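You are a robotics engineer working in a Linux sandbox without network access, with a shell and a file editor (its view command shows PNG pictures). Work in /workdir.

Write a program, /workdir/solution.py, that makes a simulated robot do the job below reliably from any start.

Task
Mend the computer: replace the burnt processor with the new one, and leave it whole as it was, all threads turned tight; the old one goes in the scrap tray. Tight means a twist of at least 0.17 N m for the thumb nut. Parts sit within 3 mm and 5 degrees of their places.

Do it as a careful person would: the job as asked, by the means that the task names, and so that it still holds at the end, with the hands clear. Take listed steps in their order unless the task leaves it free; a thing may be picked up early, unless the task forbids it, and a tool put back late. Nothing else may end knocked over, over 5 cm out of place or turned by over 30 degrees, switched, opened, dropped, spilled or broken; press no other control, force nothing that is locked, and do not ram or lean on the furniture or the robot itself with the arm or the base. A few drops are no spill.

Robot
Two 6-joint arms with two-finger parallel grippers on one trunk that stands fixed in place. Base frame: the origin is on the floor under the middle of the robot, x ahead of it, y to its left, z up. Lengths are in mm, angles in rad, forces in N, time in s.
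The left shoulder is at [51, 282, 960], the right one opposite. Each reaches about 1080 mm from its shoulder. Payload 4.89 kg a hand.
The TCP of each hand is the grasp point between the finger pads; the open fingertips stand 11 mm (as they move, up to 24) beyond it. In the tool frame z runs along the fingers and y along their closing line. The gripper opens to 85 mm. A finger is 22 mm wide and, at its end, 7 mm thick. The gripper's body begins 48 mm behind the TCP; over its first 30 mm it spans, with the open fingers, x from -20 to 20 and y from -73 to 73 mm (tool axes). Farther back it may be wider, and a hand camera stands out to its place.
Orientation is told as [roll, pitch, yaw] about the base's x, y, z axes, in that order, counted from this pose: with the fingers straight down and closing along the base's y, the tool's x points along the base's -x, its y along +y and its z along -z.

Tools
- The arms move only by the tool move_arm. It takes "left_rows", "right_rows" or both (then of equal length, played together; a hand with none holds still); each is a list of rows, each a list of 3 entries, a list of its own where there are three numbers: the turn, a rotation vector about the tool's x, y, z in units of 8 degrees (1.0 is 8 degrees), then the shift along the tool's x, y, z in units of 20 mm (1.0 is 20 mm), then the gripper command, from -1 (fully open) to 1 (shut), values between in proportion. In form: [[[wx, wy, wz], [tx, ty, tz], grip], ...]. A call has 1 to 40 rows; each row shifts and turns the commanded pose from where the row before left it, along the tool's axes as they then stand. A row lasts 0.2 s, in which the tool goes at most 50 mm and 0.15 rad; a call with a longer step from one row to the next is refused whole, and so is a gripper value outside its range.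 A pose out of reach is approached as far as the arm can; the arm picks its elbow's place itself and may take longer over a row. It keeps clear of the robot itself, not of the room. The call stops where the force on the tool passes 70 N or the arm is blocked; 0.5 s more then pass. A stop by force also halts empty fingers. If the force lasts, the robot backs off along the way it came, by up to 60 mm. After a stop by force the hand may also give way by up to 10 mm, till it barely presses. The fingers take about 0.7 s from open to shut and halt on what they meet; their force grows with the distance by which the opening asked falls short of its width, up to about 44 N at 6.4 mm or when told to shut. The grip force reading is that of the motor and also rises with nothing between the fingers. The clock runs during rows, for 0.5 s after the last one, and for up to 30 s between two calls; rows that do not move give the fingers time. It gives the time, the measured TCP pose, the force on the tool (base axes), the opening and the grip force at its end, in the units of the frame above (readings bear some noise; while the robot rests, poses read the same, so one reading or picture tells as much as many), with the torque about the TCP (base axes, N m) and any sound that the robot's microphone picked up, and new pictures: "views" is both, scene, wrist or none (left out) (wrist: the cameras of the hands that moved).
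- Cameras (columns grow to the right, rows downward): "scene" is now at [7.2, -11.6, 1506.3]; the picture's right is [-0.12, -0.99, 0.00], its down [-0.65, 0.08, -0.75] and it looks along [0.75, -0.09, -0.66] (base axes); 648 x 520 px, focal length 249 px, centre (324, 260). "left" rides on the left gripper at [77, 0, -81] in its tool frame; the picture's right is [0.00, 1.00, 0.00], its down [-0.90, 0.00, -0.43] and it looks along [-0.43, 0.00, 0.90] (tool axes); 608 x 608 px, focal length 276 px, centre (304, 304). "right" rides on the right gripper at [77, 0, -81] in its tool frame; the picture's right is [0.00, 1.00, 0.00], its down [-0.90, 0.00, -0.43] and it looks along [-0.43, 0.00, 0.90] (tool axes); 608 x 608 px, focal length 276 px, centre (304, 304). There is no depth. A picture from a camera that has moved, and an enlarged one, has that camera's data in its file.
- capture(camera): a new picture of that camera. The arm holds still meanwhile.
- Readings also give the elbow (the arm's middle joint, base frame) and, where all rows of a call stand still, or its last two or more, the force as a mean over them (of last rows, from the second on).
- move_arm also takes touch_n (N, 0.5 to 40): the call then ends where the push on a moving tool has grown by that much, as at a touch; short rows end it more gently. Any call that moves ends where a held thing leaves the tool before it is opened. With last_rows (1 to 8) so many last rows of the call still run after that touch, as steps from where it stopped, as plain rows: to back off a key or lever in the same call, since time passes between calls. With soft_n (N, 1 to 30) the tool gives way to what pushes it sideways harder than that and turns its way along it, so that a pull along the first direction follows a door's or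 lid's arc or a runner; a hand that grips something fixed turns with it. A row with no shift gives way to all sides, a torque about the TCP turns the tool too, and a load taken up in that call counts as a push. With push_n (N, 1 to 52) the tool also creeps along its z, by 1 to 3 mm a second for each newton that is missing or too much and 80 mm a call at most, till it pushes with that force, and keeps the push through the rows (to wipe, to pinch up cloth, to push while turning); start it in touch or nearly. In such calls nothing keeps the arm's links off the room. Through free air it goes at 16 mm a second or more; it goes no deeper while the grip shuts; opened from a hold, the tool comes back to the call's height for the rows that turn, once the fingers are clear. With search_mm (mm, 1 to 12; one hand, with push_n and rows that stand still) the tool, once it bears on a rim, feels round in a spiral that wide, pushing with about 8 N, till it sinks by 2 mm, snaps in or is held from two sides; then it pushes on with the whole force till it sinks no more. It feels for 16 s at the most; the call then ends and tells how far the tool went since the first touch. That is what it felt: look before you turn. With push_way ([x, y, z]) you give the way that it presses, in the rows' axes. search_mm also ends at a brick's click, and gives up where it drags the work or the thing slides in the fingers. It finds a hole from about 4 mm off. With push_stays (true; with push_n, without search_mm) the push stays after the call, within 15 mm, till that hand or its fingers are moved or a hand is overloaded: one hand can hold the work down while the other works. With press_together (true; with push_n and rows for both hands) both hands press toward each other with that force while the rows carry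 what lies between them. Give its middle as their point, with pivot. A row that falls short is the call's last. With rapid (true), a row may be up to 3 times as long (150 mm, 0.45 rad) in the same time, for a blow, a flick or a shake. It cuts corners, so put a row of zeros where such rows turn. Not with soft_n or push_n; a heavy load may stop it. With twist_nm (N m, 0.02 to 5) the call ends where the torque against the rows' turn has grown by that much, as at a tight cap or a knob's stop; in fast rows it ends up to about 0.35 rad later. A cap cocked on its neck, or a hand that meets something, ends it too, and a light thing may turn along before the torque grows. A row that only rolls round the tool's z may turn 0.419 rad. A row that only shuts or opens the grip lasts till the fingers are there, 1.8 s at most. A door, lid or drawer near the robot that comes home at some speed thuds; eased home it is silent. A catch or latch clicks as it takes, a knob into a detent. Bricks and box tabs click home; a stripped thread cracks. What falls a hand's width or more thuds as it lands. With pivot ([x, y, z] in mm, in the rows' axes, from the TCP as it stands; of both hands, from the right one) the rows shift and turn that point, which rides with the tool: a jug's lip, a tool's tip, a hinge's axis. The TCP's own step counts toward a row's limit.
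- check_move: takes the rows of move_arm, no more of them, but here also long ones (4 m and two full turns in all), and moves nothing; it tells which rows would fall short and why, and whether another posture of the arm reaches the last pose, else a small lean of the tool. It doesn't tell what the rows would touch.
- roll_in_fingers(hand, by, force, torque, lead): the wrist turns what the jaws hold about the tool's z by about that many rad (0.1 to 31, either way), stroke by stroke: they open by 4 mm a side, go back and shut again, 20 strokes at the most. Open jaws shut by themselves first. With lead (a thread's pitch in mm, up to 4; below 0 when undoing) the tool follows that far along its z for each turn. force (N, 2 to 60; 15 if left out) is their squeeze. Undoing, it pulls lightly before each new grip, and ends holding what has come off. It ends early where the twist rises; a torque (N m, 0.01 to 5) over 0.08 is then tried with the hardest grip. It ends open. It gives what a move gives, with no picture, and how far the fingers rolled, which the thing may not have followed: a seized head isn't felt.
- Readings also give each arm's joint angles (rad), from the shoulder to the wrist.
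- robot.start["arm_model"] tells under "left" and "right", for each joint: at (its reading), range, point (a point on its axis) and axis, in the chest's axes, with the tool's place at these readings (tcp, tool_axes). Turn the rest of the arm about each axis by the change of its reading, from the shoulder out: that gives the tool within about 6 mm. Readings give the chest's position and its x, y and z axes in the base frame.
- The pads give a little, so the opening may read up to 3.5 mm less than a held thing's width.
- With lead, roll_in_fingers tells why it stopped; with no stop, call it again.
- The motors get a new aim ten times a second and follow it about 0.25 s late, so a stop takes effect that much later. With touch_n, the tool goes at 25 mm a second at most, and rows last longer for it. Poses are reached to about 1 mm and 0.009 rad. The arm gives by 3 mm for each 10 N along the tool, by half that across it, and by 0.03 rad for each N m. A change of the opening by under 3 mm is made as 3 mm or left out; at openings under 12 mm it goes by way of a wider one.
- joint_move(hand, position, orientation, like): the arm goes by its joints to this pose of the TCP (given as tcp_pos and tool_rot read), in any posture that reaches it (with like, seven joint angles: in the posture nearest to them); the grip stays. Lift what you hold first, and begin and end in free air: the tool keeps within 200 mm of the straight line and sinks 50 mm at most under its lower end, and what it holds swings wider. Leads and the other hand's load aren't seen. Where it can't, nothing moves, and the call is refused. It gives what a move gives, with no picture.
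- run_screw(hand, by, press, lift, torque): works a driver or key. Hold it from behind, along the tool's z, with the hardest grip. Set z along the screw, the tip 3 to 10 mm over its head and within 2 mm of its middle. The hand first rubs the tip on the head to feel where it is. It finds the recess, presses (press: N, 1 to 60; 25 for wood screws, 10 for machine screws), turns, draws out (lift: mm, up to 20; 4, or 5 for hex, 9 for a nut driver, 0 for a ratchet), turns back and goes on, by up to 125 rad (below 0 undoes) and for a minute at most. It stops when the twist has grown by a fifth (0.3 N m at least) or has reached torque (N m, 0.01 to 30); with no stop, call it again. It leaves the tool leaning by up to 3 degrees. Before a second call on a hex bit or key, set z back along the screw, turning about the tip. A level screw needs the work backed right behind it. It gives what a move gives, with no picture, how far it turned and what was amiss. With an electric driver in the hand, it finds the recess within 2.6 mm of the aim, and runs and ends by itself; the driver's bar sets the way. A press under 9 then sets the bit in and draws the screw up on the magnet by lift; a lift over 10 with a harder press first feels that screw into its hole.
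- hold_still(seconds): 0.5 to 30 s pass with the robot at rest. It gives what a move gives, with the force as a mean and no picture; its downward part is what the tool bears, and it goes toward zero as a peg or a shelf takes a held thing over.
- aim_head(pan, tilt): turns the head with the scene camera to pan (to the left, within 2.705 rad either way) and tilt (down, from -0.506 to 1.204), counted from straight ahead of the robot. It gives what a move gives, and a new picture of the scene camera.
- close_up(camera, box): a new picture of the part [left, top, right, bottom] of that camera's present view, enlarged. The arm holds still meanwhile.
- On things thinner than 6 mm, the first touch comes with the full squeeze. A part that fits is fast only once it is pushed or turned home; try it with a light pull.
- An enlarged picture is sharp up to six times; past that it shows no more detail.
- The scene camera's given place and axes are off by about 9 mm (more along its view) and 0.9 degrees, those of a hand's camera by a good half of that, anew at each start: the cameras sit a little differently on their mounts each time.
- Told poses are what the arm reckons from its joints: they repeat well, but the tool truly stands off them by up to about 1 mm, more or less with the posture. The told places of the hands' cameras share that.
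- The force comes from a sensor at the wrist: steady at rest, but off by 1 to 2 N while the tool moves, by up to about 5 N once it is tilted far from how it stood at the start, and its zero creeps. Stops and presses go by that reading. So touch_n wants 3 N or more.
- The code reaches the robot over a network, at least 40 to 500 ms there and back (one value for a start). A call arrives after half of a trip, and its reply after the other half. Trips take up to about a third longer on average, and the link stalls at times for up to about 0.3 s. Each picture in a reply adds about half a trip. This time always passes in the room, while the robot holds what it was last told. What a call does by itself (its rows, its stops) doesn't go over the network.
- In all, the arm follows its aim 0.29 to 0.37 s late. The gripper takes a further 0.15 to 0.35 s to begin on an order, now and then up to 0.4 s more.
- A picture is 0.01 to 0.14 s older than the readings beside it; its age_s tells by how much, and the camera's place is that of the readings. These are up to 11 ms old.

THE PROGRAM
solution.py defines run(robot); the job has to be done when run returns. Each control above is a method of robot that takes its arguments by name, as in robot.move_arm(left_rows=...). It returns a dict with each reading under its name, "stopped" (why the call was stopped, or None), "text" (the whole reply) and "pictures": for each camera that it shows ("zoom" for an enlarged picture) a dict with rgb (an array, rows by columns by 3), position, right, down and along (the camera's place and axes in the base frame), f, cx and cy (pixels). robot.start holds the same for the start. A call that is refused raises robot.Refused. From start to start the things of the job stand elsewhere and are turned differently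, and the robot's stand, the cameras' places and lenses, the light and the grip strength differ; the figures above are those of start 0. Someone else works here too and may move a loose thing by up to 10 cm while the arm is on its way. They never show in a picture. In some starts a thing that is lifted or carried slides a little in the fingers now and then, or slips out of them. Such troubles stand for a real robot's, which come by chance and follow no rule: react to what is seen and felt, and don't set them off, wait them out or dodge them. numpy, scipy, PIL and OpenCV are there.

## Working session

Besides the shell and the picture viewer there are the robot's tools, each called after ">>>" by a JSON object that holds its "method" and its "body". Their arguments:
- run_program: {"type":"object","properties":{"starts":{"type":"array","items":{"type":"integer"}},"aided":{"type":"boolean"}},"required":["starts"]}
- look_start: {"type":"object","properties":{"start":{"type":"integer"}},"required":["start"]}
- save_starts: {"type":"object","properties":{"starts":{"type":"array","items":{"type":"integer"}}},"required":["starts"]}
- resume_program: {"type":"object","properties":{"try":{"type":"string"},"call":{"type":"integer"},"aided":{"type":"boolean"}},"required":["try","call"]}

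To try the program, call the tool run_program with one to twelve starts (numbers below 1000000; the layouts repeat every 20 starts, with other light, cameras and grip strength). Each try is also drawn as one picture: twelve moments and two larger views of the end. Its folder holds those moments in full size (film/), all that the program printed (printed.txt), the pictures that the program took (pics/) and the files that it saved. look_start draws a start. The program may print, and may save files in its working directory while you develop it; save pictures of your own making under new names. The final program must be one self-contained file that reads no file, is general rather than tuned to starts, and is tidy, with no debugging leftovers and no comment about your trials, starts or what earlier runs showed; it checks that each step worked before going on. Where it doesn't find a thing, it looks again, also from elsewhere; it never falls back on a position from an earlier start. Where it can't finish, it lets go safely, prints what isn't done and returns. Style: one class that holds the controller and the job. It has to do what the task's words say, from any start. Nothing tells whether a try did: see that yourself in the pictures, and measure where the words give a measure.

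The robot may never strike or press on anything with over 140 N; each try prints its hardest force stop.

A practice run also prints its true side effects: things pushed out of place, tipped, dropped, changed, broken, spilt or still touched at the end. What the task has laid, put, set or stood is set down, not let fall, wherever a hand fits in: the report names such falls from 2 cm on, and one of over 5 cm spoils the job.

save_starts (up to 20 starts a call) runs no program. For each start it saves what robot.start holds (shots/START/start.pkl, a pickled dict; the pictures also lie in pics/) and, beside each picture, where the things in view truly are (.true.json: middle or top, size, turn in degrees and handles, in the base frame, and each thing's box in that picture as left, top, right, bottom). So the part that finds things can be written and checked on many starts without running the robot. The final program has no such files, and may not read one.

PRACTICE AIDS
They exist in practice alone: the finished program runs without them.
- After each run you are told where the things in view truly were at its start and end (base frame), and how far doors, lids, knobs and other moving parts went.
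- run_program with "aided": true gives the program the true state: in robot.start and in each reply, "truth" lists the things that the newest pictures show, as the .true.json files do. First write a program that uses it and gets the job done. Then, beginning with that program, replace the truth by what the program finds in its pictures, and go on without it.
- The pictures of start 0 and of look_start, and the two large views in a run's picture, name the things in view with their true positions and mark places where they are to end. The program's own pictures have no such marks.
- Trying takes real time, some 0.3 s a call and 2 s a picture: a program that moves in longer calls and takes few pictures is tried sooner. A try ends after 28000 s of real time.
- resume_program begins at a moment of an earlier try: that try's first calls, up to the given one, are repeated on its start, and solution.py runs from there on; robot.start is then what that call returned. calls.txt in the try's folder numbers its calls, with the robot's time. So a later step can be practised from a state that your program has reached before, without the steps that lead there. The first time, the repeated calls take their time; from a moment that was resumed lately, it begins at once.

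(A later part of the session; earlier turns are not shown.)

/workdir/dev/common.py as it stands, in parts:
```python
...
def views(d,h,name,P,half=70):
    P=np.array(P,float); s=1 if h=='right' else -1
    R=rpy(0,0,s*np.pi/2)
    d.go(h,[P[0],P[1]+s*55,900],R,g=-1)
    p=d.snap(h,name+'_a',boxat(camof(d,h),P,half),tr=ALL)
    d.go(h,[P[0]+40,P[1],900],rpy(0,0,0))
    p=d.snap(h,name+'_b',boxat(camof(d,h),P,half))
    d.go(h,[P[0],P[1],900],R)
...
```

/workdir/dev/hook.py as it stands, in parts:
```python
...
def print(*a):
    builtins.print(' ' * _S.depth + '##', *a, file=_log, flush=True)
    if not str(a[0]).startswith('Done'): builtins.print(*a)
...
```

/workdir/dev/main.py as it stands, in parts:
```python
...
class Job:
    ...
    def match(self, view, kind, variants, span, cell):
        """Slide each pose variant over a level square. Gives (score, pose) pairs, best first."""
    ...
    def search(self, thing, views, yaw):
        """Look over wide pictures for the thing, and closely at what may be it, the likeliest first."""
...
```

```bash
cd /workdir; cat dev/rl.py; grep -c TRUE runs/014_start9/log.txt; python3 - <<'E'
import json
for l in open('/workdir/runs/014_start9/views.jsonl'):
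    r=json.loads(l)
    if 110<r['n']<200: print(r['n'], r['org'], [(t['name'],t.get('centre'),t.get('foot_top_z'),t.get('tilt')) for t in r['truth'] if 'nut' in t['name'] or 'mainboard' in t['name']])
E
```

```text
import sys,time,json,glob,pickle,os; sys.path.insert(0,'/workdir/dev')
import numpy as np, cv2
from PIL import Image
import main as M
from types import SimpleNamespace as NS
from numpy.linalg import inv,norm
np.set_printoptions(suppress=True,linewidth=200)
J=M.Job.__new__(M.Job)
KIND={k.name:k for k in(M.NUT,M.BAR,M.FAN,M.COOLER,M.CHIP,M.TRAY,M.SOCKET,M.BOARD)}
def recs(run): 
    out=[json.loads(l) for l in open(f'/workdir/runs/{run}/views.jsonl')]
    fs=sorted(glob.glob(f'/workdir/runs/{run}/pics/*.png'),key=lambda f:int(os.path.basename(f).split('_')[0]))[-len(out):]
    for r,f in zip(out,fs): r['run']=run; r['file']=f
    return out
def pfile(r): return r['file']
def view(r):
    return NS(rgb=np.array(Image.open(pfile(r)).convert('RGB'),np.float32),pose=np.array(r['pose']),f=r['f'],centre=np.array(r['centre']),n=r['n'],r=r)
def rec(run,n): return [r for r in recs(run) if r['n']==n][0]
def tw(p): l=np.degrees(M.lean_of(p)); return np.round(np.r_[p[:3,3],l[:2],np.degrees(M.yaw_of(p))],2)
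def draw(v,k,pose):
    im=np.ascontiguousarray(v.rgb.astype(np.uint8)); t=J.trace(v,k,pose,0.6); m=J.misses(t,pose)
    for u in J.pixels(v,M.carried(pose,J.outline(v,k,pose)[0])): cv2.circle(im,tuple(np.round((u-.5)*16).astype(int).tolist()),16,(255,0,255),-1,cv2.LINE_AA,4)
    for u in t.spots[abs(m)<.35]: cv2.circle(im,tuple(np.round((u-.5)*16).astype(int).tolist()),20,(0,255,255),-1,cv2.LINE_AA,4)
    return im
def sheet(ims,cols=4,w=470,labels=None):
    ims=[cv2.resize(np.asarray(i,np.uint8),(w,w),interpolation=cv2.INTER_AREA) for i in ims]
    for i,l in zip(ims,labels or []): cv2.putText(i,str(l),(4,16),0,0.5,(255,255,0),1,cv2.LINE_AA)
    cols=min(cols,len(ims))
    while len(ims)%cols: ims.append(0*ims[0])
    Image.fromarray(np.vstack([np.hstack(ims[i:i+cols]) for i in range(0,len(ims),cols)])).save('/tmp/m.png')
0
119 None [('thumb nut', [755.0, -28.0, 831.0], [824.0, 839.0], 0), ('thumb nut', [703.0, -16.0, 772.0], [765.0, 780.0], 180), ('computer mainboard', [780.0, -80.0, 791.0], [749.0, 834.0], 0)]
121 None [('thumb nut', [755.0, -28.0, 831.0], [824.0, 839.0], 0), ('thumb nut', [703.0, -16.0, 772.0], [765.0, 780.0], 180), ('computer mainboard', [780.0, -80.0, 791.0], [749.0, 834.0], 0)]
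124 None [('thumb nut', [755.0, -28.0, 831.0], [824.0, 839.0], 0), ('thumb nut', [703.0, -16.0, 772.0], [765.0, 780.0], 180), ('computer mainboard', [780.0, -80.0, 791.0], [749.0, 834.0], 0)]
127 None [('thumb nut', [755.0, -28.0, 831.0], [824.0, 839.0], 0), ('thumb nut', [703.0, -16.0, 772.0], [765.0, 780.0], 180), ('computer mainboard', [780.0, -80.0, 791.0], [749.0, 834.0], 0)]
133 None [('thumb nut', [755.0, -28.0, 831.0], [824.0, 839.0], 0), ('thumb nut', [703.0, -16.0, 772.0], [765.0, 780.0], 180), ('computer mainboard', [780.0, -80.0, 791.0], [749.0, 834.0], 0)]
135 None [('thumb nut', [755.0, -28.0, 831.0], [824.0, 839.0], 0), ('thumb nut', [703.0, -16.0, 772.0], [765.0, 780.0], 180), ('computer mainboard', [780.0, -80.0, 791.0], [749.0, 834.0], 0)]
137 None [('thumb nut', [755.0, -28.0, 831.0], [824.0, 839.0], 0), ('thumb nut', [703.0, -16.0, 772.0], [765.0, 780.0], 180), ('computer mainboard', [780.0, -80.0, 791.0], [749.0, 834.0], 0)]
139 None [('thumb nut', [755.0, -28.0, 831.0], [824.0, 839.0], 0), ('thumb nut', [703.0, -16.0, 772.0], [765.0, 780.0], 180), ('computer mainboard', [780.0, -80.0, 791.0], [749.0, 834.0], 0)]
141 None [('thumb nut', [755.0, -28.0, 831.0], [824.0, 839.0], 0), ('thumb nut', [703.0, -16.0, 772.0], [765.0, 780.0], 180), ('computer mainboard', [780.0, -80.0, 791.0], [749.0, 834.0], 0)]
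143 None [('thumb nut', [755.0, -28.0, 831.0], [824.0, 839.0], 0), ('thumb nut', [703.0, -16.0, 772.0], [765.0, 780.0], 180), ('computer mainboard', [780.0, -80.0, 791.0], [749.0, 834.0], 0)]
145 None [('thumb nut', [755.0, -28.0, 831.0], [824.0, 839.0], 0), ('thumb nut', [703.0, -16.0, 772.0], [765.0, 780.0], 180), ('computer mainboard', [780.0, -80.0, 791.0], [749.0, 834.0], 0)]
156 None [('thumb nut', [718.0, 25.0, 831.0], [823.0, 838.0], 0), ('thumb nut', [666.0, 38.0, 772.0], [765.0, 780.0], 180), ('computer mainboard', [741.0, -28.0, 791.0], [749.0, 834.0], 0)]
158 None [('thumb nut', [718.0, 25.0, 831.0], [823.0, 838.0], 0), ('thumb nut', [666.0, 38.0, 772.0], [765.0, 780.0], 180), ('computer mainboard', [741.0, -28.0, 791.0], [749.0, 834.0], 0)]
160 None [('thumb nut', [718.0, 25.0, 831.0], [823.0, 838.0], 0), ('thumb nut', [666.0, 38.0, 772.0], [765.0, 780.0], 180), ('computer mainboard', [741.0, -28.0, 791.0], [749.0, 834.0], 0)]
162 None [('thumb nut', [718.0, 25.0, 831.0], [823.0, 838.0], 0), ('thumb nut', [666.0, 38.0, 772.0], [765.0, 780.0], 180), ('computer mainboard', [741.0, -28.0, 791.0], [749.0, 834.0], 0)]
164 None [('thumb nut', [718.0, 25.0, 831.0], [823.0, 838.0], 0), ('thumb nut', [666.0, 38.0, 772.0], [765.0, 780.0], 180), ('computer mainboard', [741.0, -28.0, 791.0], [749.0, 834.0], 0)]
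166 None [('thumb nut', [718.0, 25.0, 831.0], [823.0, 838.0], 0), ('thumb nut', [666.0, 38.0, 772.0], [765.0, 780.0], 180), ('computer mainboard', [741.0, -28.0, 791.0], [749.0, 834.0], 0)]
168 None [('thumb nut', [718.0, 25.0, 831.0], [823.0, 838.0], 0), ('thumb nut', [666.0, 38.0, 772.0], [765.0, 780.0], 180), ('computer mainboard', [741.0, -28.0, 791.0], [749.0, 834.0], 0)]
170 None [('thumb nut', [718.0, 25.0, 831.0], [823.0, 838.0], 0), ('thumb nut', [666.0, 38.0, 772.0], [765.0, 780.0], 180), ('computer mainboard', [741.0, -28.0, 791.0], [749.0, 834.0], 0)]
172 None [('thumb nut', [718.0, 25.0, 831.0], [823.0, 838.0], 0), ('thumb nut', [666.0, 38.0, 772.0], [765.0, 780.0], 180), ('computer mainboard', [741.0, -28.0, 791.0], [749.0, 834.0], 0)]
174 None [('thumb nut', [718.0, 25.0, 831.0], [823.0, 838.0], 0), ('thumb nut', [666.0, 38.0, 772.0], [765.0, 780.0], 180), ('computer mainboard', [741.0, -28.0, 791.0], [749.0, 834.0], 0)]
176 None [('thumb nut', [718.0, 25.0, 831.0], [823.0, 838.0], 0), ('thumb nut', [666.0, 38.0, 772.0], [765.0, 780.0], 180), ('computer mainboard', [741.0, -28.0, 791.0], [749.0, 834.0], 0)]
178 None [('thumb nut', [718.0, 25.0, 831.0], [823.0, 838.0], 0), ('thumb nut', [666.0, 38.0, 772.0], [765.0, 780.0], 180), ('computer mainboard', [741.0, -28.0, 791.0], [749.0, 834.0], 0)]
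180 None [('thumb nut', [718.0, 25.0, 831.0], [823.0, 838.0], 0), ('thumb nut', [666.0, 38.0, 772.0], [765.0, 780.0], 180), ('computer mainboard', [741.0, -28.0, 791.0], [749.0, 834.0], 0)]
182 None [('thumb nut', [718.0, 25.0, 831.0], [823.0, 838.0], 0), ('thumb nut', [666.0, 38.0, 772.0], [765.0, 780.0], 180), ('computer mainboard', [741.0, -28.0, 791.0], [749.0, 834.0], 0)]
184 None [('thumb nut', [718.0, 25.0, 831.0], [823.0, 838.0], 0), ('thumb nut', [666.0, 38.0, 772.0], [765.0, 780.0], 180), ('computer mainboard', [741.0, -28.0, 791.0], [749.0, 834.0], 0)]
186 None [('thumb nut', [718.0, 25.0, 831.0], [823.0, 838.0], 0), ('thumb nut', [666.0, 38.0, 772.0], [765.0, 780.0], 180), ('computer mainboard', [741.0, -28.0, 791.0], [749.0, 834.0], 0)]
```

View /tmp/m.png

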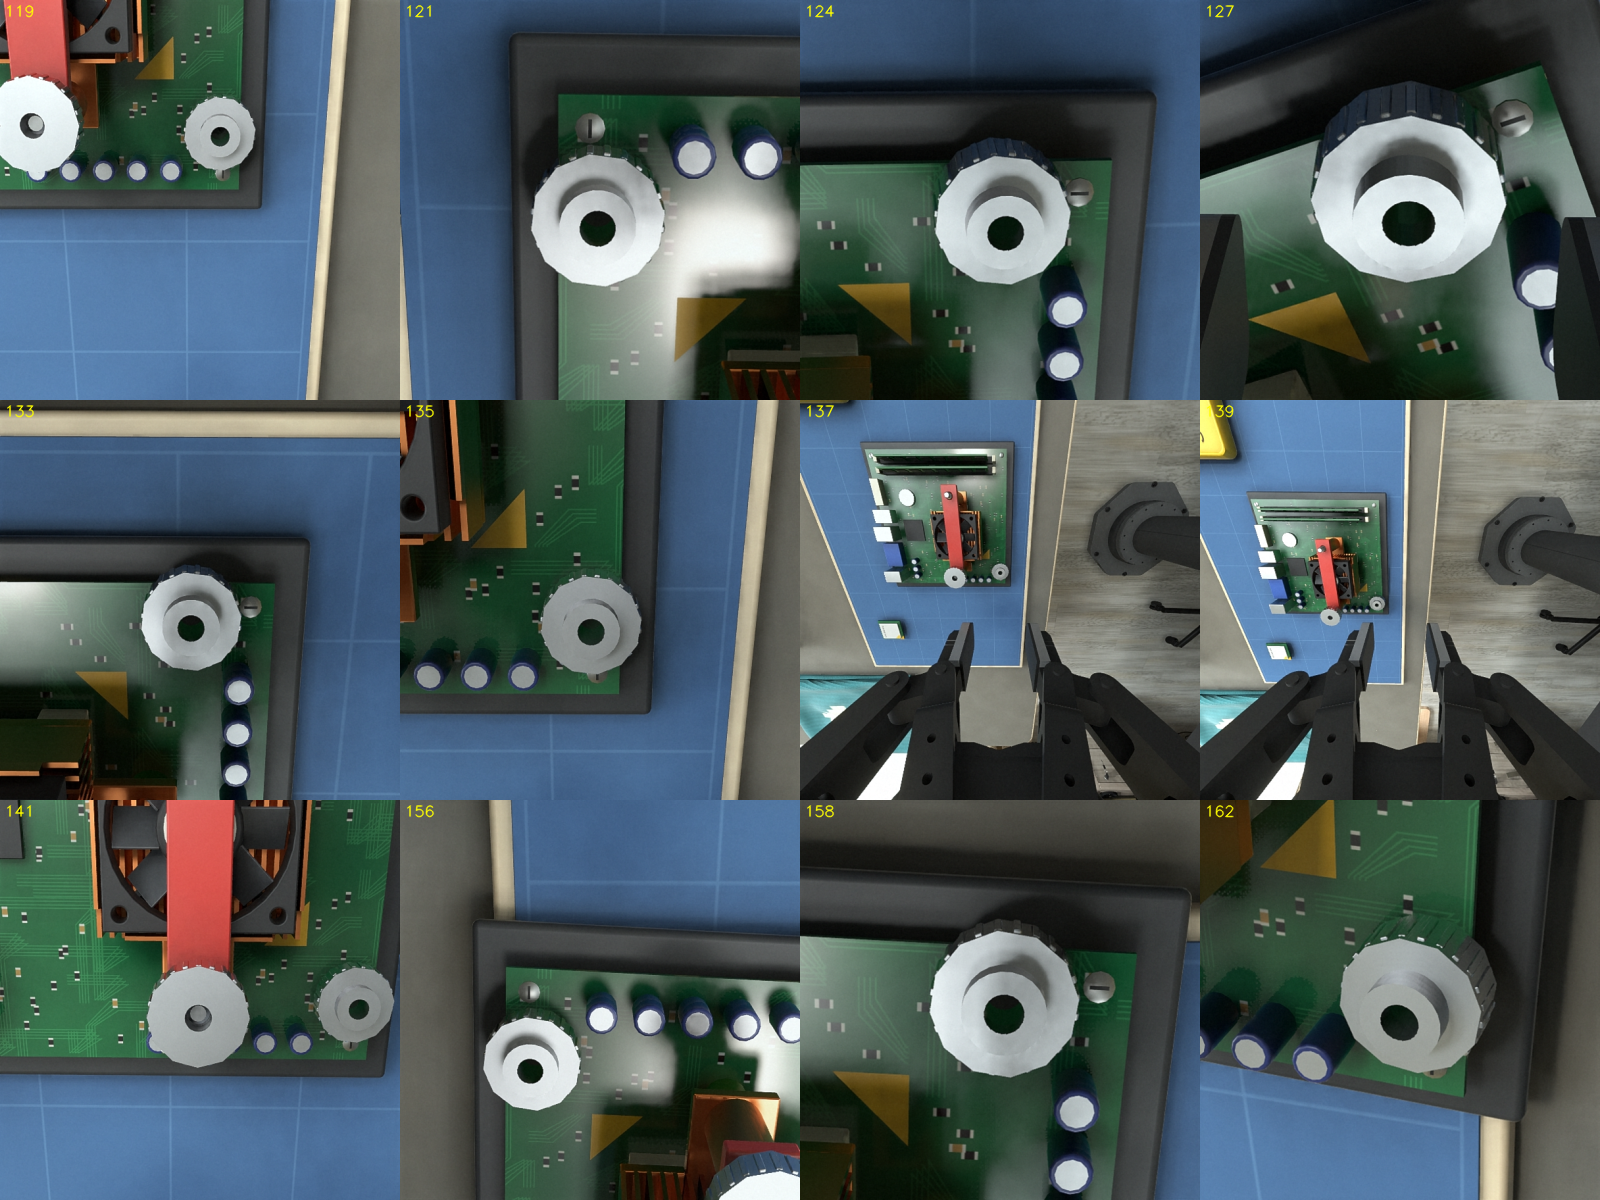

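```bash
cd /workdir; for s in 6 9 11; do echo == $s; grep -n -B9 'has slipped' runs/014_start$s/log.txt | cut -c1-250 | awk -v s=$s 's!=9 || (NR>21 && NR<34)'; done; python3 - <<'E'
import json
def show(run,key,lo,hi):
    last=None
    for l in open(f'/workdir/runs/{run}/views.jsonl'):
        r=json.loads(l)
        c=[(t.get('centre'),t.get('foot_top_z'),t.get('yaw'),t.get('tilt')) for t in r['truth'] if key in t['name']]
        if c and c!=last and lo<r['n']<hi: print(run,r['n'],c); last=c
show('014_start9','burnt',0,999)
show('014_start11','burnt',0,999)
show('014_start6','nut',0,999)
E
```

```text
== 6
281-  .168 t402 r n14  p[754.6, 22.3, 858.8] r[-0.003, 0.002, -3.077] F[1.6, 0.1, 2.5] Tz-0.01 o24.5 
282-  .169 t403 r n4 {'touch_n': 6} p[754.6, 22.2, 862.9] r[-0.002, 0.0, -3.082] F[0.2, -0.5, -0.5] Tz0.0 o24.5 
283- < unscrew True 
284- .170 t405 r n3 {'touch_n': 18} p[754.5, 21.9, 873.7] r[-0.002, 0.0, -3.082] F[0.0, -0.2, -0.6] Tz0.01 o24.5 
285-< pick True 
286-> put_aside
287- > hover [-70.0 130.0 0.0 y-0.1 l0.0,0.0] 17
288-  .171 t411 r n23  p[744.1, 110.0, 822.7] r[-0.002, 0.0, 0.007] F[0.0, -0.5, -0.1] Tz0.01 o0.0 row 23 (right hand): the held thing left the tool; the commanded pose is now th
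289-  .172 t412 r n1  p[744.1, 109.9, 822.6] r[-0.002, 0.0, 0.007] F[0.0, -0.5, 0.1] Tz0.01 o0.0 
290:  ## The first nut has slipped out of the fingers.
== 9
--
645- < grip True hold [0.1 0.0 -20.2 y-90.1 l0.1,-0.2]
646- .304 t703 r n4 {'touch_n': 18} p[716.3, -16.1, 805.5] r[-0.002, 0.004, 1.526] F[-0.2, -0.1, -1.1] Tz-0.03 o40.0 
647-< pick True 
648-> into_tray
649- > hover [100.3 -189.9 4.0 y-90.0 l0.0,0.0] 34.00
650-  .305 t705 r n4  p[716.0, -16.2, 865.5] r[-0.002, 0.004, 1.526] F[0.3, -0.2, -0.9] Tz-0.03 o40.0 
651-  .306 t709 r n12  p[916.7, -259.9, 817.1] r[-0.004, 0.0, 0.007] F[-0.4, 0.3, -0.4] Tz-0.03 o29.6 
652-  .307 t710 r n2 {'touch_n': 6} p[916.8, -259.9, 816.1] r[-0.004, 0.001, 0.005] F[-0.5, -0.4, -0.4] Tz-0.01 o0.0 row 1 (right hand): the held thing left the tool; the commanded pose is now the
653-  .308 t711 r n1  p[916.8, -259.8, 816.1] r[-0.003, 0.002, 0.007] F[-0.3, -0.2, -0.4] Tz-0.02 o0.0 
654:  ## The burnt processor has slipped out of the fingers.
--
== 11
461-  .246 t562 r n1  p[804.5, 29.9, 792.5] r[0.002, 0.002, 1.571] F[0.1, 0.6, 1.2] Tz0.02 o40.0 
462- < grip True hold [0.1 0.0 -19.9 y-90.0 l-0.1,-0.1]
463- .247 t564 r n4 {'touch_n': 18} p[804.5, 30.0, 805.8] r[0.002, 0.002, 1.571] F[0.3, 0.6, 0.0] Tz-0.01 o40.0 
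464-< pick True 
465-> into_tray
466- > hover [100.1 -189.8 8.0 y-90.0 l0.0,-11.5] 34.00
467-  .248 t565 r n3  p[804.6, 30.0, 864.7] r[0.002, 0.002, 1.571] F[-0.3, 0.3, 0.0] Tz0.01 o40.0 
468-  .249 t568 r n12  p[959.6, -159.4, 817.9] r[-0.002, -0.192, 0.0] F[-0.3, 0.0, 0.5] Tz0.0 o3.9 row 12 (right hand): the held thing left the tool; the commanded pose is now th
469-  .250 t570 r n1  p[959.6, -159.4, 817.9] r[-0.003, -0.194, 0.0] F[-0.2, -0.4, 0.4] Tz0.01 o0.0 
470:  ## The burnt processor has slipped out of the fingers.
014_start9 296 [([716.0, -16.0, 776.0], [773.0, 779.0], -93.0, 0)]
014_start9 312 [([919.0, -253.0, 756.0], [753.0, 759.0], -179.0, 0)]
014_start9 428 [([918.0, -253.0, 756.0], [753.0, 759.0], -179.0, 0)]
014_start9 492 [([919.0, -254.0, 756.0], [753.0, 759.0], -179.0, 0)]
014_start9 538 [([919.0, -254.0, 756.0], [753.0, 759.0], -178.0, 0)]
014_start9 648 [([920.0, -255.0, 756.0], [753.0, 759.0], -179.0, 0)]
014_start9 651 [([927.0, -257.0, 756.0], [753.0, 759.0], 177.0, 0)]
014_start9 659 [([928.0, -257.0, 756.0], [753.0, 759.0], 177.0, 0)]
014_start9 679 [([870.0, -345.0, 756.0], [753.0, 759.0], -172.0, 0)]
014_start9 693 [([863.0, -342.0, 756.0], [753.0, 759.0], -172.0, 0)]
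014_start11 236 [([805.0, 30.0, 776.0], [773.0, 779.0], -90.0, 0)]
014_start11 254 [([974.0, -141.0, 756.0], [753.0, 759.0], -148.0, 0)]
014_start6 6 [([755.0, 22.0, 831.0], [824.0, 839.0], -90.0, 0), ([755.0, -62.0, 831.0], [824.0, 839.0], -90.0, 0)]
014_start6 118 [([755.0, 22.0, 831.0], [824.0, 839.0], -90.0, 0), ([685.0, 110.0, 772.0], [765.0, 780.0], 177.0, 0)]
014_start6 124 [([755.0, 22.0, 831.0], [824.0, 839.0], -90.0, 0), ([684.0, 110.0, 756.0], [749.0, 764.0], 177.0, 0)]
014_start6 176 [([744.0, 102.0, 756.0], [749.0, 764.0], -167.0, 0), ([684.0, 110.0, 756.0], [749.0, 764.0], 177.0, 0)]
014_start6 402 [([754.0, 23.0, 851.0], [843.0, 858.0], 65.0, 1), ([684.0, 110.0, 756.0], [749.0, 764.0], 177.0, 0)]
014_start6 443 [([755.0, 23.0, 831.0], [823.0, 839.0], 51.0, 0), ([684.0, 110.0, 756.0], [749.0, 764.0], 177.0, 0)]
014_start6 460 [([755.0, 23.0, 831.0], [823.0, 839.0], 51.0, 0), ([754.0, -62.0, 852.0], [845.0, 860.0], 41.0, 1)]
014_start6 468 [([755.0, 23.0, 831.0], [824.0, 839.0], 51.0, 0), ([754.0, -61.0, 852.0], [844.0, 860.0], 41.0, 1)]
014_start6 510 [([755.0, 23.0, 831.0], [824.0, 839.0], 51.0, 0), ([755.0, -61.0, 831.0], [824.0, 839.0], 37.0, 0)]
014_start6 534 [([755.0, 23.0, 831.0], [823.0, 838.0], 31.0, 0), ([755.0, -61.0, 831.0], [824.0, 839.0], 37.0, 0)]
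014_start6 555 [([755.0, 22.0, 831.0], [823.0, 838.0], 31.0, 0), ([755.0, -62.0, 831.0], [823.0, 838.0], 13.0, 0)]
```

```bash
cd /workdir; cut -c1-220 runs/014_start9/log.txt | awk '/Done: put back the first nut/{f=1} f' | grep -v -E 'close_up|refine' | head -120
```

```text
## Done: put back the first nut
> locate second nut
 > inspect second nut [-149.2 108.1 11.2 y0.5 l0.0,0.0]
  .495 t1138 r n3  p[666.5, 64.4, 873.3] r[0.0, -0.003, 1.573] F[-0.3, -0.2, -0.2] Tz0.02 o36.0 
  .497 t1142 r n12  p[692.9, 37.9, 873.4] r[0.002, -0.004, 0.002] F[-0.3, 0.0, -0.5] Tz-0.01 o36.0 
 < inspect False [-149.2 108.1 11.2 y0.5 l0.0,0.0]
 ## Looking for the second nut.
 > search second nut gen 0.01
  .499 t1145 r n4  p[661.7, 38.2, 957.1] r[0.002, -0.004, 0.005] F[0.1, -0.2, -1.2] Tz-0.02 o36.0 
  < capture v500 
  .501 t1148 r n2  p[661.3, 79.6, 958.0] r[0.0, -0.004, 0.003] F[-0.1, -0.5, -0.4] Tz-0.02 o36.0 
  < capture v502 
  > inspect second nut [-147.5 109.9 10.0 y0.5 l0.0,0.0]
   .503 t1151 r n4  p[694.2, 39.5, 873.3] r[0.002, -0.004, 0.003] F[-0.4, 0.1, -0.5] Tz-0.01 o36.0 
  < inspect False [-149.2 108.1 11.2 y0.5 l0.0,0.0]
  .505 t1154 r n6  p[661.2, -70.8, 957.2] r[0.003, -0.004, 0.003] F[-0.1, 0.0, -0.8] Tz-0.02 o36.0 
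  < capture v506 
  > inspect second nut [-94.4 98.1 71.8 y0.5 l0.0,0.0]
   .507 t1158 r n5  p[747.4, 28.0, 934.0] r[0.0, -0.002, 0.005] F[-0.1, -0.4, -0.8] Tz-0.01 o36.0 
   .509 t1162 r n12  p[718.4, 53.1, 936.5] r[0.0, -0.005, 1.575] F[0.0, -0.1, -0.1] Tz-0.03 o36.0 
   < confirm True [-97.2 96.9 74.7 y0.5 l0.0,0.0]
  < inspect True [-97.2 96.9 74.7 y0.5 l0.0,0.0]
 < search True 
< locate None 
< plan (right,[0.0 0.0 29.0 y90.0 l0.0,0.0]) 
> pick second nut right [0.0 0.0 29.0 y90.0 l0.0,0.0]
 > grip second nut right [0.0 0.0 29.0 y90.0 l0.0,0.0] None
  .511 t1165 r n3  p[718.2, 26.6, 876.5] r[0.002, -0.005, 1.58] F[0.0, -0.2, -0.6] Tz0.0 o36.0 
  < confirm True [-97.0 96.8 74.7 y0.5 l0.0,0.0]
  .513 t1168 r n2 {'touch_n': 6} p[718.0, 26.7, 872.8] r[0.002, -0.003, 1.58] F[0.0, 0.0, -0.7] Tz0.0 o36.0 
   .514 t1170 r n9 {'touch_n': 4.0} p[717.9, 26.6, 852.5] r[0.002, -0.003, 1.58] F[0.3, -0.7, -0.4] Tz-0.01 o36.0 
  < lower 0.03 at [-97.1 96.9 103.7 y90.6 l0.2,0.1] goal [-97.0 96.8 103.7 y90.5 l0.0,0.0]
  .515 t1172 r n1  p[717.8, 26.6, 852.6] r[0.002, -0.003, 1.58] F[-1.2, -0.3, 0.2] Tz0.0 o24.1 
 < grip True hold [-0.1 0.0 -29.1 y-90.1 l-0.1,0.2]
 .516 t1174 r n5 {'touch_n': 18} p[718.2, 25.6, 862.6] r[0.002, -0.002, 1.578] F[1.1, -2.9, -15.0] Tz-0.07 o24.1 
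< pick True 
> insert
 > hover [-100.3 12.3 74.7 y89.0 l0.3,-0.1] 20.50
  .517 t1176 r n1  p[717.9, 26.1, 884.0] r[0.004, -0.007, 1.578] F[0.3, -1.9, -14.8] Tz-0.11 o24.1 
  .518 t1179 r n12  p[713.7, -55.8, 882.3] r[-0.014, 0.002, 3.128] F[-3.3, 1.8, -11.2] Tz-0.06 o24.1 
  .519 t1180 r n1 {'touch_n': 6} p[713.6, -55.3, 881.7] r[-0.014, 0.002, 3.129] F[-4.6, 1.8, -9.9] Tz-0.07 o24.1 
  < check_hold None hold [1.1 -0.5 -30.7 y-90.0 l-2.6,-8.0] at [-102.4 15.9 102.1 y89.3 l3.5,7.9]
  .521 t1183 r n2  p[711.4, -58.5, 875.2] r[0.037, 0.14, 3.128] F[-3.6, 1.9, -11.8] Tz-0.03 o24.4 
  .522 t1184 r n1 {'touch_n': 6} p[711.3, -57.8, 874.5] r[0.04, 0.143, 3.128] F[-5.9, 2.5, -9.5] Tz-0.05 o24.4 
  < check_hold None hold [2.3 -1.2 -31.6 y-90.1 l-6.1,-13.4] at [-101.5 12.4 94.1 y89.1 l4.0,5.2]
  .524 t1186 r n1  p[712.8, -58.8, 876.9] r[0.04, 0.141, 3.128] F[-0.3, 0.0, -14.5] Tz-0.02 o24.4 
  .525 t1188 r n1  p[710.1, -57.7, 875.9] r[0.099, 0.229, 3.136] F[-2.2, 0.6, -12.3] Tz0.0 o24.4 
  .526 t1189 r n1 {'touch_n': 6} p[709.4, -56.9, 874.5] r[0.101, 0.231, 3.136] F[-5.1, 1.8, -9.6] Tz-0.03 o24.4 
  < check_hold None hold [3.5 -1.8 -32.5 y-90.2 l-9.0,-18.1] at [-101.5 11.9 93.2 y88.9 l3.4,4.9]
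  .528 t1191 r n1  p[711.0, -58.1, 877.3] r[0.103, 0.23, 3.137] F[0.5, -1.3, -15.0] Tz-0.04 o24.4 
  .529 t1193 r n1  p[709.1, -55.6, 876.7] r[0.155, 0.313, -3.135] F[1.1, -0.7, -14.5] Tz-0.01 o24.4 
  .530 t1194 r n1 {'touch_n': 6} p[708.6, -54.9, 875.8] r[0.155, 0.313, -3.135] F[-2.2, 0.6, -12.0] Tz-0.04 o24.4 
  < check_hold None hold [4.9 -2.4 -33.3 y-91.4 l-12.0,-24.0] at [-100.8 12.6 93.8 y87.7 l3.5,6.0]
 < hover False 
< insert False 
> put_aside
 > hover [-130.0 -95.0 0.0 y-2.6 l0.0,0.0] 17
  .532 t1196 r n1  p[709.8, -55.6, 877.8] r[0.155, 0.311, -3.135] F[2.6, -1.8, -16.3] Tz0.01 o24.4 
  .533 t1200 r n13  p[695.2, -144.7, 850.4] r[0.174, 0.403, 1.581] F[0.7, 25.3, 35.5] Tz0.02 o25.2 
  .534 t1202 r n6 {'touch_n': 6} p[697.8, -148.5, 856.7] r[0.164, 0.408, 1.58] F[-1.2, -9.2, 2.7] Tz-0.04 o0.0 row 2 (right hand): the force on the tool changed by as much as was asked; the 
  ## The second nut has slipped out of the fingers.
  .535 t1205 r n1  p[698.4, -148.3, 857.1] r[0.164, 0.408, 1.58] F[0.7, -0.5, -0.9] Tz-0.07 o36.0 
 < hover False 
< put_aside False 
> locate second nut
 > inspect second nut [-120.1 -87.0 75.4 y-2.2 l0.6,-3.0]
  .536 t1206 r n2  p[696.3, -146.3, 872.7] r[0.175, 0.4, 1.583] F[0.8, -0.4, -1.3] Tz-0.08 o36.0 
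  .537 t1208 r n4  p[693.1, -129.0, 930.8] r[0.003, -0.005, 1.565] F[-0.1, -0.3, -1.2] Tz-0.03 o36.0 
  .539 t1212 r n12  p[723.0, -133.0, 935.7] r[0.01, 0.008, -0.005] F[-0.1, -0.1, -1.0] Tz-0.03 o36.0 
  < confirm True [-117.9 -62.2 74.7 y-2.2 l0.0,0.0]
 < inspect True [-117.9 -62.2 74.7 y-2.2 l0.0,0.0]
< locate None 
< plan (right,[0.0 0.0 29.0 y0.0 l0.0,0.0]) 
> pick second nut right [0.0 0.0 29.0 y0.0 l0.0,0.0]
 > grip second nut right [0.0 0.0 29.0 y0.0 l0.0,0.0] None
  .541 t1216 r n3  p[697.4, -132.8, 876.2] r[-0.007, 0.002, -0.04] F[0.1, -0.3, -0.5] Tz0.0 o36.0 
  < confirm True [-118.2 -62.3 74.7 y-2.2 l0.0,0.0]
  .543 t1218 r n2 {'touch_n': 6} p[697.3, -133.2, 873.5] r[0.004, 0.002, -0.04] F[0.1, -0.3, -0.2] Tz0.01 o36.0 
   .544 t1221 r n9 {'touch_n': 4.0} p[697.6, -132.9, 852.3] r[0.004, 0.002, -0.04] F[0.4, 0.0, -0.1] Tz0.0 o36.0 
  < lower -0.24 at [-117.4 -62.7 103.4 y-2.3 l0.3,0.1] goal [-118.2 -62.3 103.7 y-2.2 l0.0,0.0]
  .545 t1223 r n1  p[697.5, -132.7, 852.4] r[0.004, 0.002, -0.038] F[0.6, 1.9, -0.4] Tz0.01 o24.8 
 < grip True hold [-0.6 0.0 -28.8 y-0.0 l-0.3,-0.1]
 .546 t1224 r n2 {'touch_n': 18} p[697.7, -133.2, 853.0] r[0.004, 0.005, -0.037] F[2.6, 0.0, -13.4] Tz0.08 o24.8 
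< pick True 
> insert
 > hover [-99.2 12.1 74.7 y179.0 l0.5,0.2] 20.50
  .547 t1230 r n23  p[715.1, -58.2, 880.5] r[-0.016, 0.0, 3.126] F[1.9, -1.8, -15.3] Tz-0.04 o24.1 
  .548 t1231 r n1 {'touch_n': 6} p[714.3, -57.9, 879.9] r[-0.012, 0.0, 3.124] F[-1.6, 0.5, -12.1] Tz-0.07 o24.1 
  < check_hold None hold [0.6 -1.1 -34.1 y-0.0 l-5.0,-4.7] at [-101.2 13.9 96.9 y179.0 l5.8,4.6]
  .550 t1233 r n1  p[714.9, -58.4, 881.1] r[-0.01, -0.002, 3.122] F[1.3, -1.2, -15.5] Tz-0.06 o24.1 
  .551 t1235 r n1  p[715.0, -54.7, 886.1] r[0.089, 0.082, 3.124] F[2.8, -2.1, 0.9] Tz-0.02 o0.0 
  ## The second nut has slipped out of the fingers.
  .552 t1237 r n1  p[714.4, -55.9, 878.7] r[0.084, 0.077, 3.126] F[0.7, -0.4, -0.7] Tz-0.01 o36.0 
 < hover False 
< insert False 
> locate second nut
 > inspect second nut [-97.8 13.6 103.2 y178.8 l-0.1,-0.0]
  .553 t1238 r n2  p[714.1, -56.1, 904.4] r[0.084, 0.077, 3.126] F[0.6, -0.5, -1.6] Tz-0.03 o36.0 
  .554 t1242 r n12  p[716.3, -30.4, 965.9] r[0.0, 0.002, 1.569] F[0.1, -0.3, -1.1] Tz-0.04 o36.0 
  .556 t1246 r n12  p[731.0, -56.8, 936.0] r[0.0, 0.004, -0.004] F[0.2, 0.1, -0.8] Tz-0.02 o36.0 
  < confirm True [-110.9 13.4 74.7 y178.8 l0.0,0.0]
 < inspect True [-110.9 13.4 74.7 y178.8 l0.0,0.0]
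< locate None 
< plan (right,[0.0 0.0 29.0 y180.0 l0.0,0.0]) 
> pick second nut right [0.0 0.0 29.0 y180.0 l0.0,0.0]
 > grip second nut right [0.0 0.0 29.0 y180.0 l0.0,0.0] None
  .558 t1249 r n3  p[704.2, -57.0, 876.1] r[0.0, 0.002, -0.021] F[0.3, -0.3, -1.0] Tz-0.01 o36.0 
  < confirm True [-110.8 13.3 74.7 y178.8 l0.0,0.0]
  .560 t1252 r n2 {'touch_n': 6} p[704.4, -57.0, 873.3] r[0.0, 0.002, -0.021] F[0.1, -0.4, -0.6] Tz-0.03 o36.0 
   .561 t1254 r n9 {'touch_n': 4.0} p[704.7, -57.0, 851.9] r[0.0, 0.002, -0.021] F[0.2, 0.0, -0.6] Tz-0.02 o36.0 
  < lower -0.60 at [-110.3 13.3 103.1 y-1.2 l0.0,0.1] goal [-110.8 13.3 103.7 y-1.2 l0.0,0.0]
  .562 t1256 r n1  p[704.7, -57.0, 852.1] r[-0.002, 0.002, -0.021] F[-0.6, -1.1, 0.6] Tz-0.01 o24.4 
 < grip True hold [-0.5 0.0 -28.6 y179.9 l0.1,-0.1]
 .563 t1259 r n5 {'touch_n': 18} p[704.9, -57.3, 863.1] r[0.007, 0.003, -0.021] F[2.5, -1.3, -16.1] Tz-0.06 o24.1 
< pick True 
> insert
 > hover [-100.5 12.1 74.7 y-0.9 l-0.0,-0.0] 20.50
  .564 t1260 r n1  p[704.9, -57.6, 879.3] r[0.009, 0.005, -0.021] F[1.2, -1.2, -15.3] Tz-0.06 o24.1 
  .565 t1266 r n23  p[711.7, -56.2, 882.7] r[0.0, 0.002, 3.128] F[-7.7, 4.2, -8.5] Tz-0.07 o24.1 
  .566 t1267 r n1 {'touch_n': 6} p[711.7, -56.0, 882.2] r[-0.002, -0.003, 3.133] F[-8.6, 4.8, -7.6] Tz-0.07 o24.1 
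```

```bash
cd /workdir; cat > dev/ev.py <<'E'
import json,sys,glob,re
import numpy as np
for run in sys.argv[1:]:
    L=open(f'/workdir/runs/{run}/log.txt').read().split('\n')
    print('==',run,[l.strip() for l in L if l.startswith('END')], 'tight',[l.split()[2] for l in L if '< twist_tight' in l])
    n=0
    for i,l in enumerate(L):
        m=re.match(r' *\.(\d+) ',l)
        if m:n=int(m.group(1))
        if ('##' in l and 'Done' not in l) or '!!' in l or re.search(r'< (grip|pick|insert|hover|put_aside|unscrew|inspect|confirm) False',l) or '> follow_board' in l: print('  ',n,l.strip()[:150])
E
python3 dev/ev.py 014_start{0,1,2,3,4,5,6,7,8,10,11}
```

```text
== 014_start0 ['END t 1056.0 wall 1923.037325143814'] tight ['0.27', '0.31']
   412 > follow_board
== 014_start1 ['END t 1106.0 wall 1992.8148219585419'] tight ['0.31', '0.31']
   57 < inspect False None
   322 < confirm False [-115.1 189.4 0.0 y0.0 l0.0,0.0]TRUE[-17.4 205.0 0..12 y-6 t0]
   322 < grip False
   322 < pick False
   327 < inspect False [-115.1 189.4 0.0 y0.0 l0.0,0.0]TRUE[-17.4 205.0 0..12 y-6 t0]
   327 ## Looking for the fan.
== 014_start2 ['END t 1057.3 wall 1928.0454382896423'] tight ['0.28', '0.29']
   369 < confirm False [-69.5 129.4 0.0 y0.1 l0.0,0.0]
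   369 < grip False
   369 < pick False
   374 < inspect False [-69.5 129.4 0.0 y0.1 l0.0,0.0]
   374 ## Looking for the first nut.
   435 < confirm False [-59.9 41.8 74.7 y-107.1 l-0.3,0.1]
   441 < inspect False [-130.3 129.9 -0.1 y0.1 l-0.0,-0.1]
   441 ## Looking for the second nut.
   449 < confirm False [-130.3 129.9 -0.1 y0.1 l-0.0,-0.1]
== 014_start3 ['END t 1066.2 wall 1821.7157788276672'] tight ['0.27', '0.29']
   182 < grip False
   182 < pick False
   380 < grip False
   380 < pick False
   391 < grip False
   391 < pick False
== 014_start4 ['END t 1087.5 wall 1922.2068872451782'] tight ['0.29', '0.28']
   448 < confirm False [-59.3 42.6 74.5 y-96.7 l0.2,0.1]
== 014_start5 ['END t 1055.4 wall 1828.33780503273'] tight ['0.28', '0.28']
   424 < confirm False [-130.6 -155.3 0.0 y0.3 l0.0,0.0]
   424 < grip False
   424 < pick False
   429 < inspect False [-130.6 -155.3 0.0 y0.3 l0.0,0.0]
   429 ## Looking for the second nut.
== 014_start6 ['END t 1237.6 wall 2039.1766917705536'] tight ['0.33', '0.27']
   172 ## The first nut has slipped out of the fingers.
   173 < hover False
   173 < put_aside False
   300 > follow_board
== 014_start7 ['END t 1185.5 wall 2037.5638072490692'] tight ['0.28', '0.33']
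   182 < grip False
   182 < pick False
   303 > follow_board
== 014_start8 ['END t 1025.5 wall 1800.5101895332336'] tight ['0.30', '0.30']
   430 < inspect False [-128.8 129.5 0.2 y-0.3 l-0.1,-0.1]TRUE[-86.4 176.0 0..15 y-72 t0]
   430 ## Looking for the second nut.
== 014_start10 ['END t 1160.5 wall 2057.237339258194'] tight ['0.29', '0.27']
   312 > follow_board
   418 > follow_board
   492 > follow_board
   528 > follow_board
== 014_start11 ['END t 1202.9 wall 2035.436687707901'] tight ['0.30', '0.32']
   250 ## The burnt processor has slipped out of the fingers.
   251 < hover False
```

```bash
cd /workdir; cat > dev/ctx.py <<'E'
import sys,re
run,lo,hi=sys.argv[1],int(sys.argv[2]),int(sys.argv[3]); n=0; last=None
for l in open(f'/workdir/runs/{run}/log.txt'):
    m=re.match(r' *\.(\d+) ',l) or re.search(r'(?:close_up|capture) v(\d+)',l)
    if m:n=int(m.group(1))
    if lo<=n<=hi and l!=last: print(l.rstrip()[:200].replace('(right hand): the force on the tool changed by as much as was asked; the','TOUCH'))
    last=l
E
python3 dev/ctx.py 014_start3 178 192; echo; python3 dev/ctx.py 014_start3 377 402;
```

```text
  < close_up v178
  < refine ([-59.9 0.6 68.7 y-0.0 l0.0,0.0],0.97) (v178)
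   < refine ([-59.9 0.6 68.7 y-0.1 l0.0,0.0],0.73) (v176,v178)
  < confirm True [-59.9 0.6 68.7 y-0.1 l0.0,0.0]
 < inspect True [-59.9 0.6 68.7 y-0.1 l0.0,0.0]
< locate None
< plan (right,[0.0 0.0 24.1 y-90.0 l0.0,0.0])
> pick clamp bar right [0.0 0.0 24.1 y-90.0 l0.0,0.0]
 > grip clamp bar right [0.0 0.0 24.1 y-90.0 l0.0,0.0] None
  .179 t373 r n3  p[754.3, -19.1, 861.2] r[0.0, 0.002, -1.567] F[0.6, -0.9, 0.9] Tz0.03 o27.2
  < close_up v180
   < refine ([-58.7 0.4 68.1 y-0.0 l-0.0,-13.7],0.89) (v176,v178,v180)
  < confirm True [-58.7 0.4 68.1 y-0.0 l-0.0,-13.7]
  .181 t375 r n2 {'touch_n': 6} p[749.5, -19.4, 858.4] r[0.241, 0.004, -1.569] F[1.3, -1.1, 0.3] Tz0.04 o27.2
   .182 t377 r n8 {'touch_n': 4.0} p[749.6, -19.2, 844.6] r[0.239, 0.002, -1.569] F[1.0, -0.3, 1.0] Tz0.04 o27.2 row 8 TOUCH
  < lower 4.44 at [-65.0 0.7 96.0 y-89.9 l0.2,-13.7] goal [-64.4 0.4 91.5 y-90.0 l-0.0,-13.7]
 < grip False
< pick False
> locate clamp bar
 > inspect clamp bar [-58.7 0.4 68.1 y-0.0 l-0.0,-13.7]
  .183 t378 r n1  p[749.6, -19.4, 864.2] r[0.241, 0.002, -1.569] F[1.3, -0.5, -0.6] Tz0.02 o27.2
  .184 t379 r n3  p[754.3, -46.3, 920.9] r[0.005, 0.002, -1.569] F[-0.2, -0.6, 0.1] Tz0.0 o27.2
  < close_up v185
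  < refine ([-59.7 0.6 68.7 y0.0 l0.0,0.0],0.99) (v185)
  .186 t385 r n23  p[754.2, 7.3, 923.2] r[0.002, 0.0, 1.574] F[0.7, -1.1, 1.0] Tz0.01 o27.2
  < close_up v187
  < refine ([-60.0 0.3 68.7 y0.1 l0.0,0.0],0.96) (v187)
   < refine ([-59.9 0.4 68.7 y0.0 l0.0,0.0],0.94) (v185,v187)
  < confirm True [-59.9 0.4 68.7 y0.0 l0.0,0.0]
 < inspect True [-59.9 0.4 68.7 y0.0 l0.0,0.0]
< locate None
< plan (right,[0.0 0.0 24.1 y90.0 l0.0,0.0])
> pick clamp bar right [0.0 0.0 24.1 y90.0 l0.0,0.0]
 > grip clamp bar right [0.0 0.0 24.1 y90.0 l0.0,0.0] None
  .188 t387 r n3  p[755.0, -19.0, 861.7] r[0.002, 0.0, 1.572] F[0.6, -0.2, 0.5] Tz0.03 o27.2
  < close_up v189
   < refine ([-59.9 0.4 68.7 y-0.0 l0.0,0.0],0.90) (v185,v187,v189)
  < confirm True [-59.9 0.4 68.7 y-0.0 l0.0,0.0]
  .190 t389 r n2 {'touch_n': 6} p[755.0, -18.8, 858.7] r[0.0, 0.0, 1.572] F[0.1, -0.4, 0.8] Tz0.03 o27.2
   .191 t391 r n7 {'touch_n': 4.0} p[755.1, -19.5, 842.3] r[0.0, 0.0, 1.572] F[0.3, -0.2, 1.0] Tz0.03 o27.2
  < lower 0.89 at [-59.5 0.4 93.7 y90.1 l0.0,0.0] goal [-59.9 0.4 92.8 y90.0 l0.0,0.0]
  .192 t392 r n1  p[755.1, -19.5, 842.3] r[0.002, 0.0, 1.574] F[0.1, -0.1, 1.0] Tz0.04 o16.0
 < grip True hold [-0.1 0.0 -25.0 y-90.2 l-0.1,0.0]

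  < close_up v377
   < refine ([-70.5 129.8 0.0 y0.1 l0.0,0.0],0.84) (v371,v374,v377)
  < confirm True [-70.5 129.8 0.0 y0.1 l0.0,0.0]
  .378 t721 l n2 {'touch_n': 6} p[744.1, 109.9, 799.2] r[-0.005, 0.0, 1.567] F[-0.5, 0.5, 0.2] Tz-0.01 o36.0
   .379 t724 l n9 {'touch_n': 4.0} p[744.2, 110.1, 787.3] r[-0.003, 0.002, 1.567] F[-0.4, 0.5, 0.9] Tz0.0 o36.0 row 8 (left hand): the force on the tool changed by as much as was asked; the c
   .380 t725 l n4 {'touch_n': 4.0} p[744.8, 110.1, 787.1] r[-0.003, 0.002, 1.567] F[0.4, 0.5, 1.6] Tz0.0 o36.0 row 3 (left hand): the force on the tool changed by as much as was asked; the c
  < lower 8.80 at [-70.0 130.2 37.8 y89.8 l-0.1,-0.1] goal [-70.5 129.8 29.0 y90.1 l0.0,0.0]
 < grip False
< pick False
> locate first nut
 > inspect first nut [-70.5 129.8 0.0 y0.1 l0.0,0.0]
  .381 t726 l n2  p[743.5, 110.2, 817.2] r[-0.005, 0.0, 1.567] F[-0.5, 0.6, 0.5] Tz-0.01 o36.0
  .382 t727 l n3  p[743.5, 136.4, 863.0] r[-0.005, 0.002, 1.567] F[-0.3, 0.3, 0.6] Tz-0.02 o36.0
  < close_up v383
  < refine ([-70.5 132.7 -1.9 y0.0 l10.9,-0.5],1.00) (v383)
  .384 t733 l n23  p[743.9, 83.3, 860.5] r[0.007, 0.003, -1.574] F[-1.3, 1.2, 0.3] Tz0.0 o36.0
  < close_up v385
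  < refine ([-70.1 129.8 0.0 y0.0 l0.0,0.0],0.89) (v385)
   < refine ([-70.3 129.7 0.0 y0.0 l0.0,0.0],0.80) (v383,v385)
  < confirm True [-70.3 129.7 0.0 y0.0 l0.0,0.0]
 < inspect True [-70.3 129.7 0.0 y0.0 l0.0,0.0]
< locate None
< plan (left,[0.0 0.0 29.0 y-90.0 l0.0,0.0])
> pick first nut left [0.0 0.0 29.0 y-90.0 l0.0,0.0]
 > grip first nut left [0.0 0.0 29.0 y-90.0 l0.0,0.0] None
  .386 t735 l n3  p[744.2, 109.8, 816.9] r[0.0, 0.003, -1.574] F[-0.1, 0.6, 0.5] Tz0.01 o36.0
  .387 t737 l n4 {'touch_n': 6} p[744.6, 109.6, 801.7] r[-0.004, 0.004, -1.574] F[0.2, 0.8, 0.5] Tz0.0 o36.0
  < close_up v388
   < refine ([-70.2 129.8 0.0 y0.0 l0.0,0.0],0.80) (v383,v385,v388)
  < confirm True [-70.2 129.8 0.0 y0.0 l0.0,0.0]
  .389 t739 l n2 {'touch_n': 6} p[744.5, 109.7, 798.6] r[-0.004, 0.004, -1.574] F[-0.1, 0.4, 0.6] Tz0.01 o36.0
   .390 t741 l n9 {'touch_n': 4.0} p[744.9, 109.6, 787.0] r[-0.004, 0.002, -1.573] F[0.0, 0.5, 0.8] Tz0.0 o35.6 row 8 (left hand): the force on the tool changed by as much as was asked; the c
   .391 t742 l n4 {'touch_n': 4.0} p[745.6, 109.8, 787.0] r[-0.004, 0.002, -1.573] F[0.3, 0.6, 1.6] Tz0.01 o36.0 row 3 (left hand): the force on the tool changed by as much as was asked; the c
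  < lower 8.70 at [-69.2 129.9 37.7 y-90.1 l0.1,0.3] goal [-70.2 129.8 29.0 y-90.0 l0.0,0.0]
 < grip False
< pick False
> locate first nut
 > inspect first nut [-70.2 129.8 0.0 y0.0 l0.0,0.0]
  .392 t743 l n2  p[744.2, 109.6, 816.9] r[-0.003, 0.004, -1.575] F[-0.8, -0.1, 0.2] Tz-0.02 o36.0
  .393 t745 l n3  p[743.7, 83.3, 862.9] r[-0.002, 0.004, -1.575] F[-0.6, 1.1, -0.3] Tz-0.01 o36.0
  < close_up v394
  < refine ([-70.2 130.0 0.0 y0.0 l0.0,0.0],0.89) (v394)
  .395 t750 l n23  p[744.4, 136.6, 862.8] r[-0.002, 0.002, 1.571] F[0.0, 0.3, 0.5] Tz0.01 o36.0
  < close_up v396
  < refine ([-70.5 133.1 -2.1 y-0.1 l10.7,-0.6],0.98) (v396)
   < refine ([-70.4 130.0 0.0 y-0.1 l0.0,0.0],0.80) (v394,v396)
  < confirm True [-70.4 130.0 0.0 y-0.1 l0.0,0.0]
 < inspect True [-70.4 130.0 0.0 y-0.1 l0.0,0.0]
< locate None
< plan (left,[0.0 0.0 29.0 y45.0 l0.0,0.0])
> pick first nut left [0.0 0.0 29.0 y45.0 l0.0,0.0]
 > grip first nut left [0.0 0.0 29.0 y45.0 l0.0,0.0] None
  .397 t753 l n6  p[744.6, 110.1, 816.9] r[-0.004, -0.003, 0.78] F[-0.1, 0.6, 0.6] Tz-0.01 o36.0
  .398 t755 l n4 {'touch_n': 6} p[744.6, 110.0, 801.5] r[-0.004, -0.003, 0.782] F[-0.2, 0.5, 1.0] Tz0.01 o35.6
  < close_up v399
   < refine ([-70.4 130.0 0.0 y-0.1 l0.0,0.0],0.80) (v394,v396,v399)
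  < confirm True [-70.4 130.0 0.0 y-0.1 l0.0,0.0]
  .400 t757 l n2 {'touch_n': 6} p[744.6, 109.6, 798.9] r[-0.004, -0.003, 0.782] F[-0.4, 0.4, 0.8] Tz0.0 o36.0
   .401 t759 l n9 {'touch_n': 4.0} p[744.5, 109.9, 778.1] r[-0.004, -0.003, 0.782] F[-0.4, 0.4, 0.6] Tz0.02 o35.6
  < lower -0.20 at [-70.3 130.0 28.8 y44.8 l-0.0,-0.2] goal [-70.4 130.0 29.0 y44.9 l0.0,0.0]
  .402 t761 l n1  p[744.5, 110.0, 778.1] r[-0.004, -0.003, 0.782] F[-0.2, 0.5, 0.6] Tz0.02 o24.8
 < grip True hold [-0.2 0.0 -28.8 y-44.9 l0.2,0.1]
```

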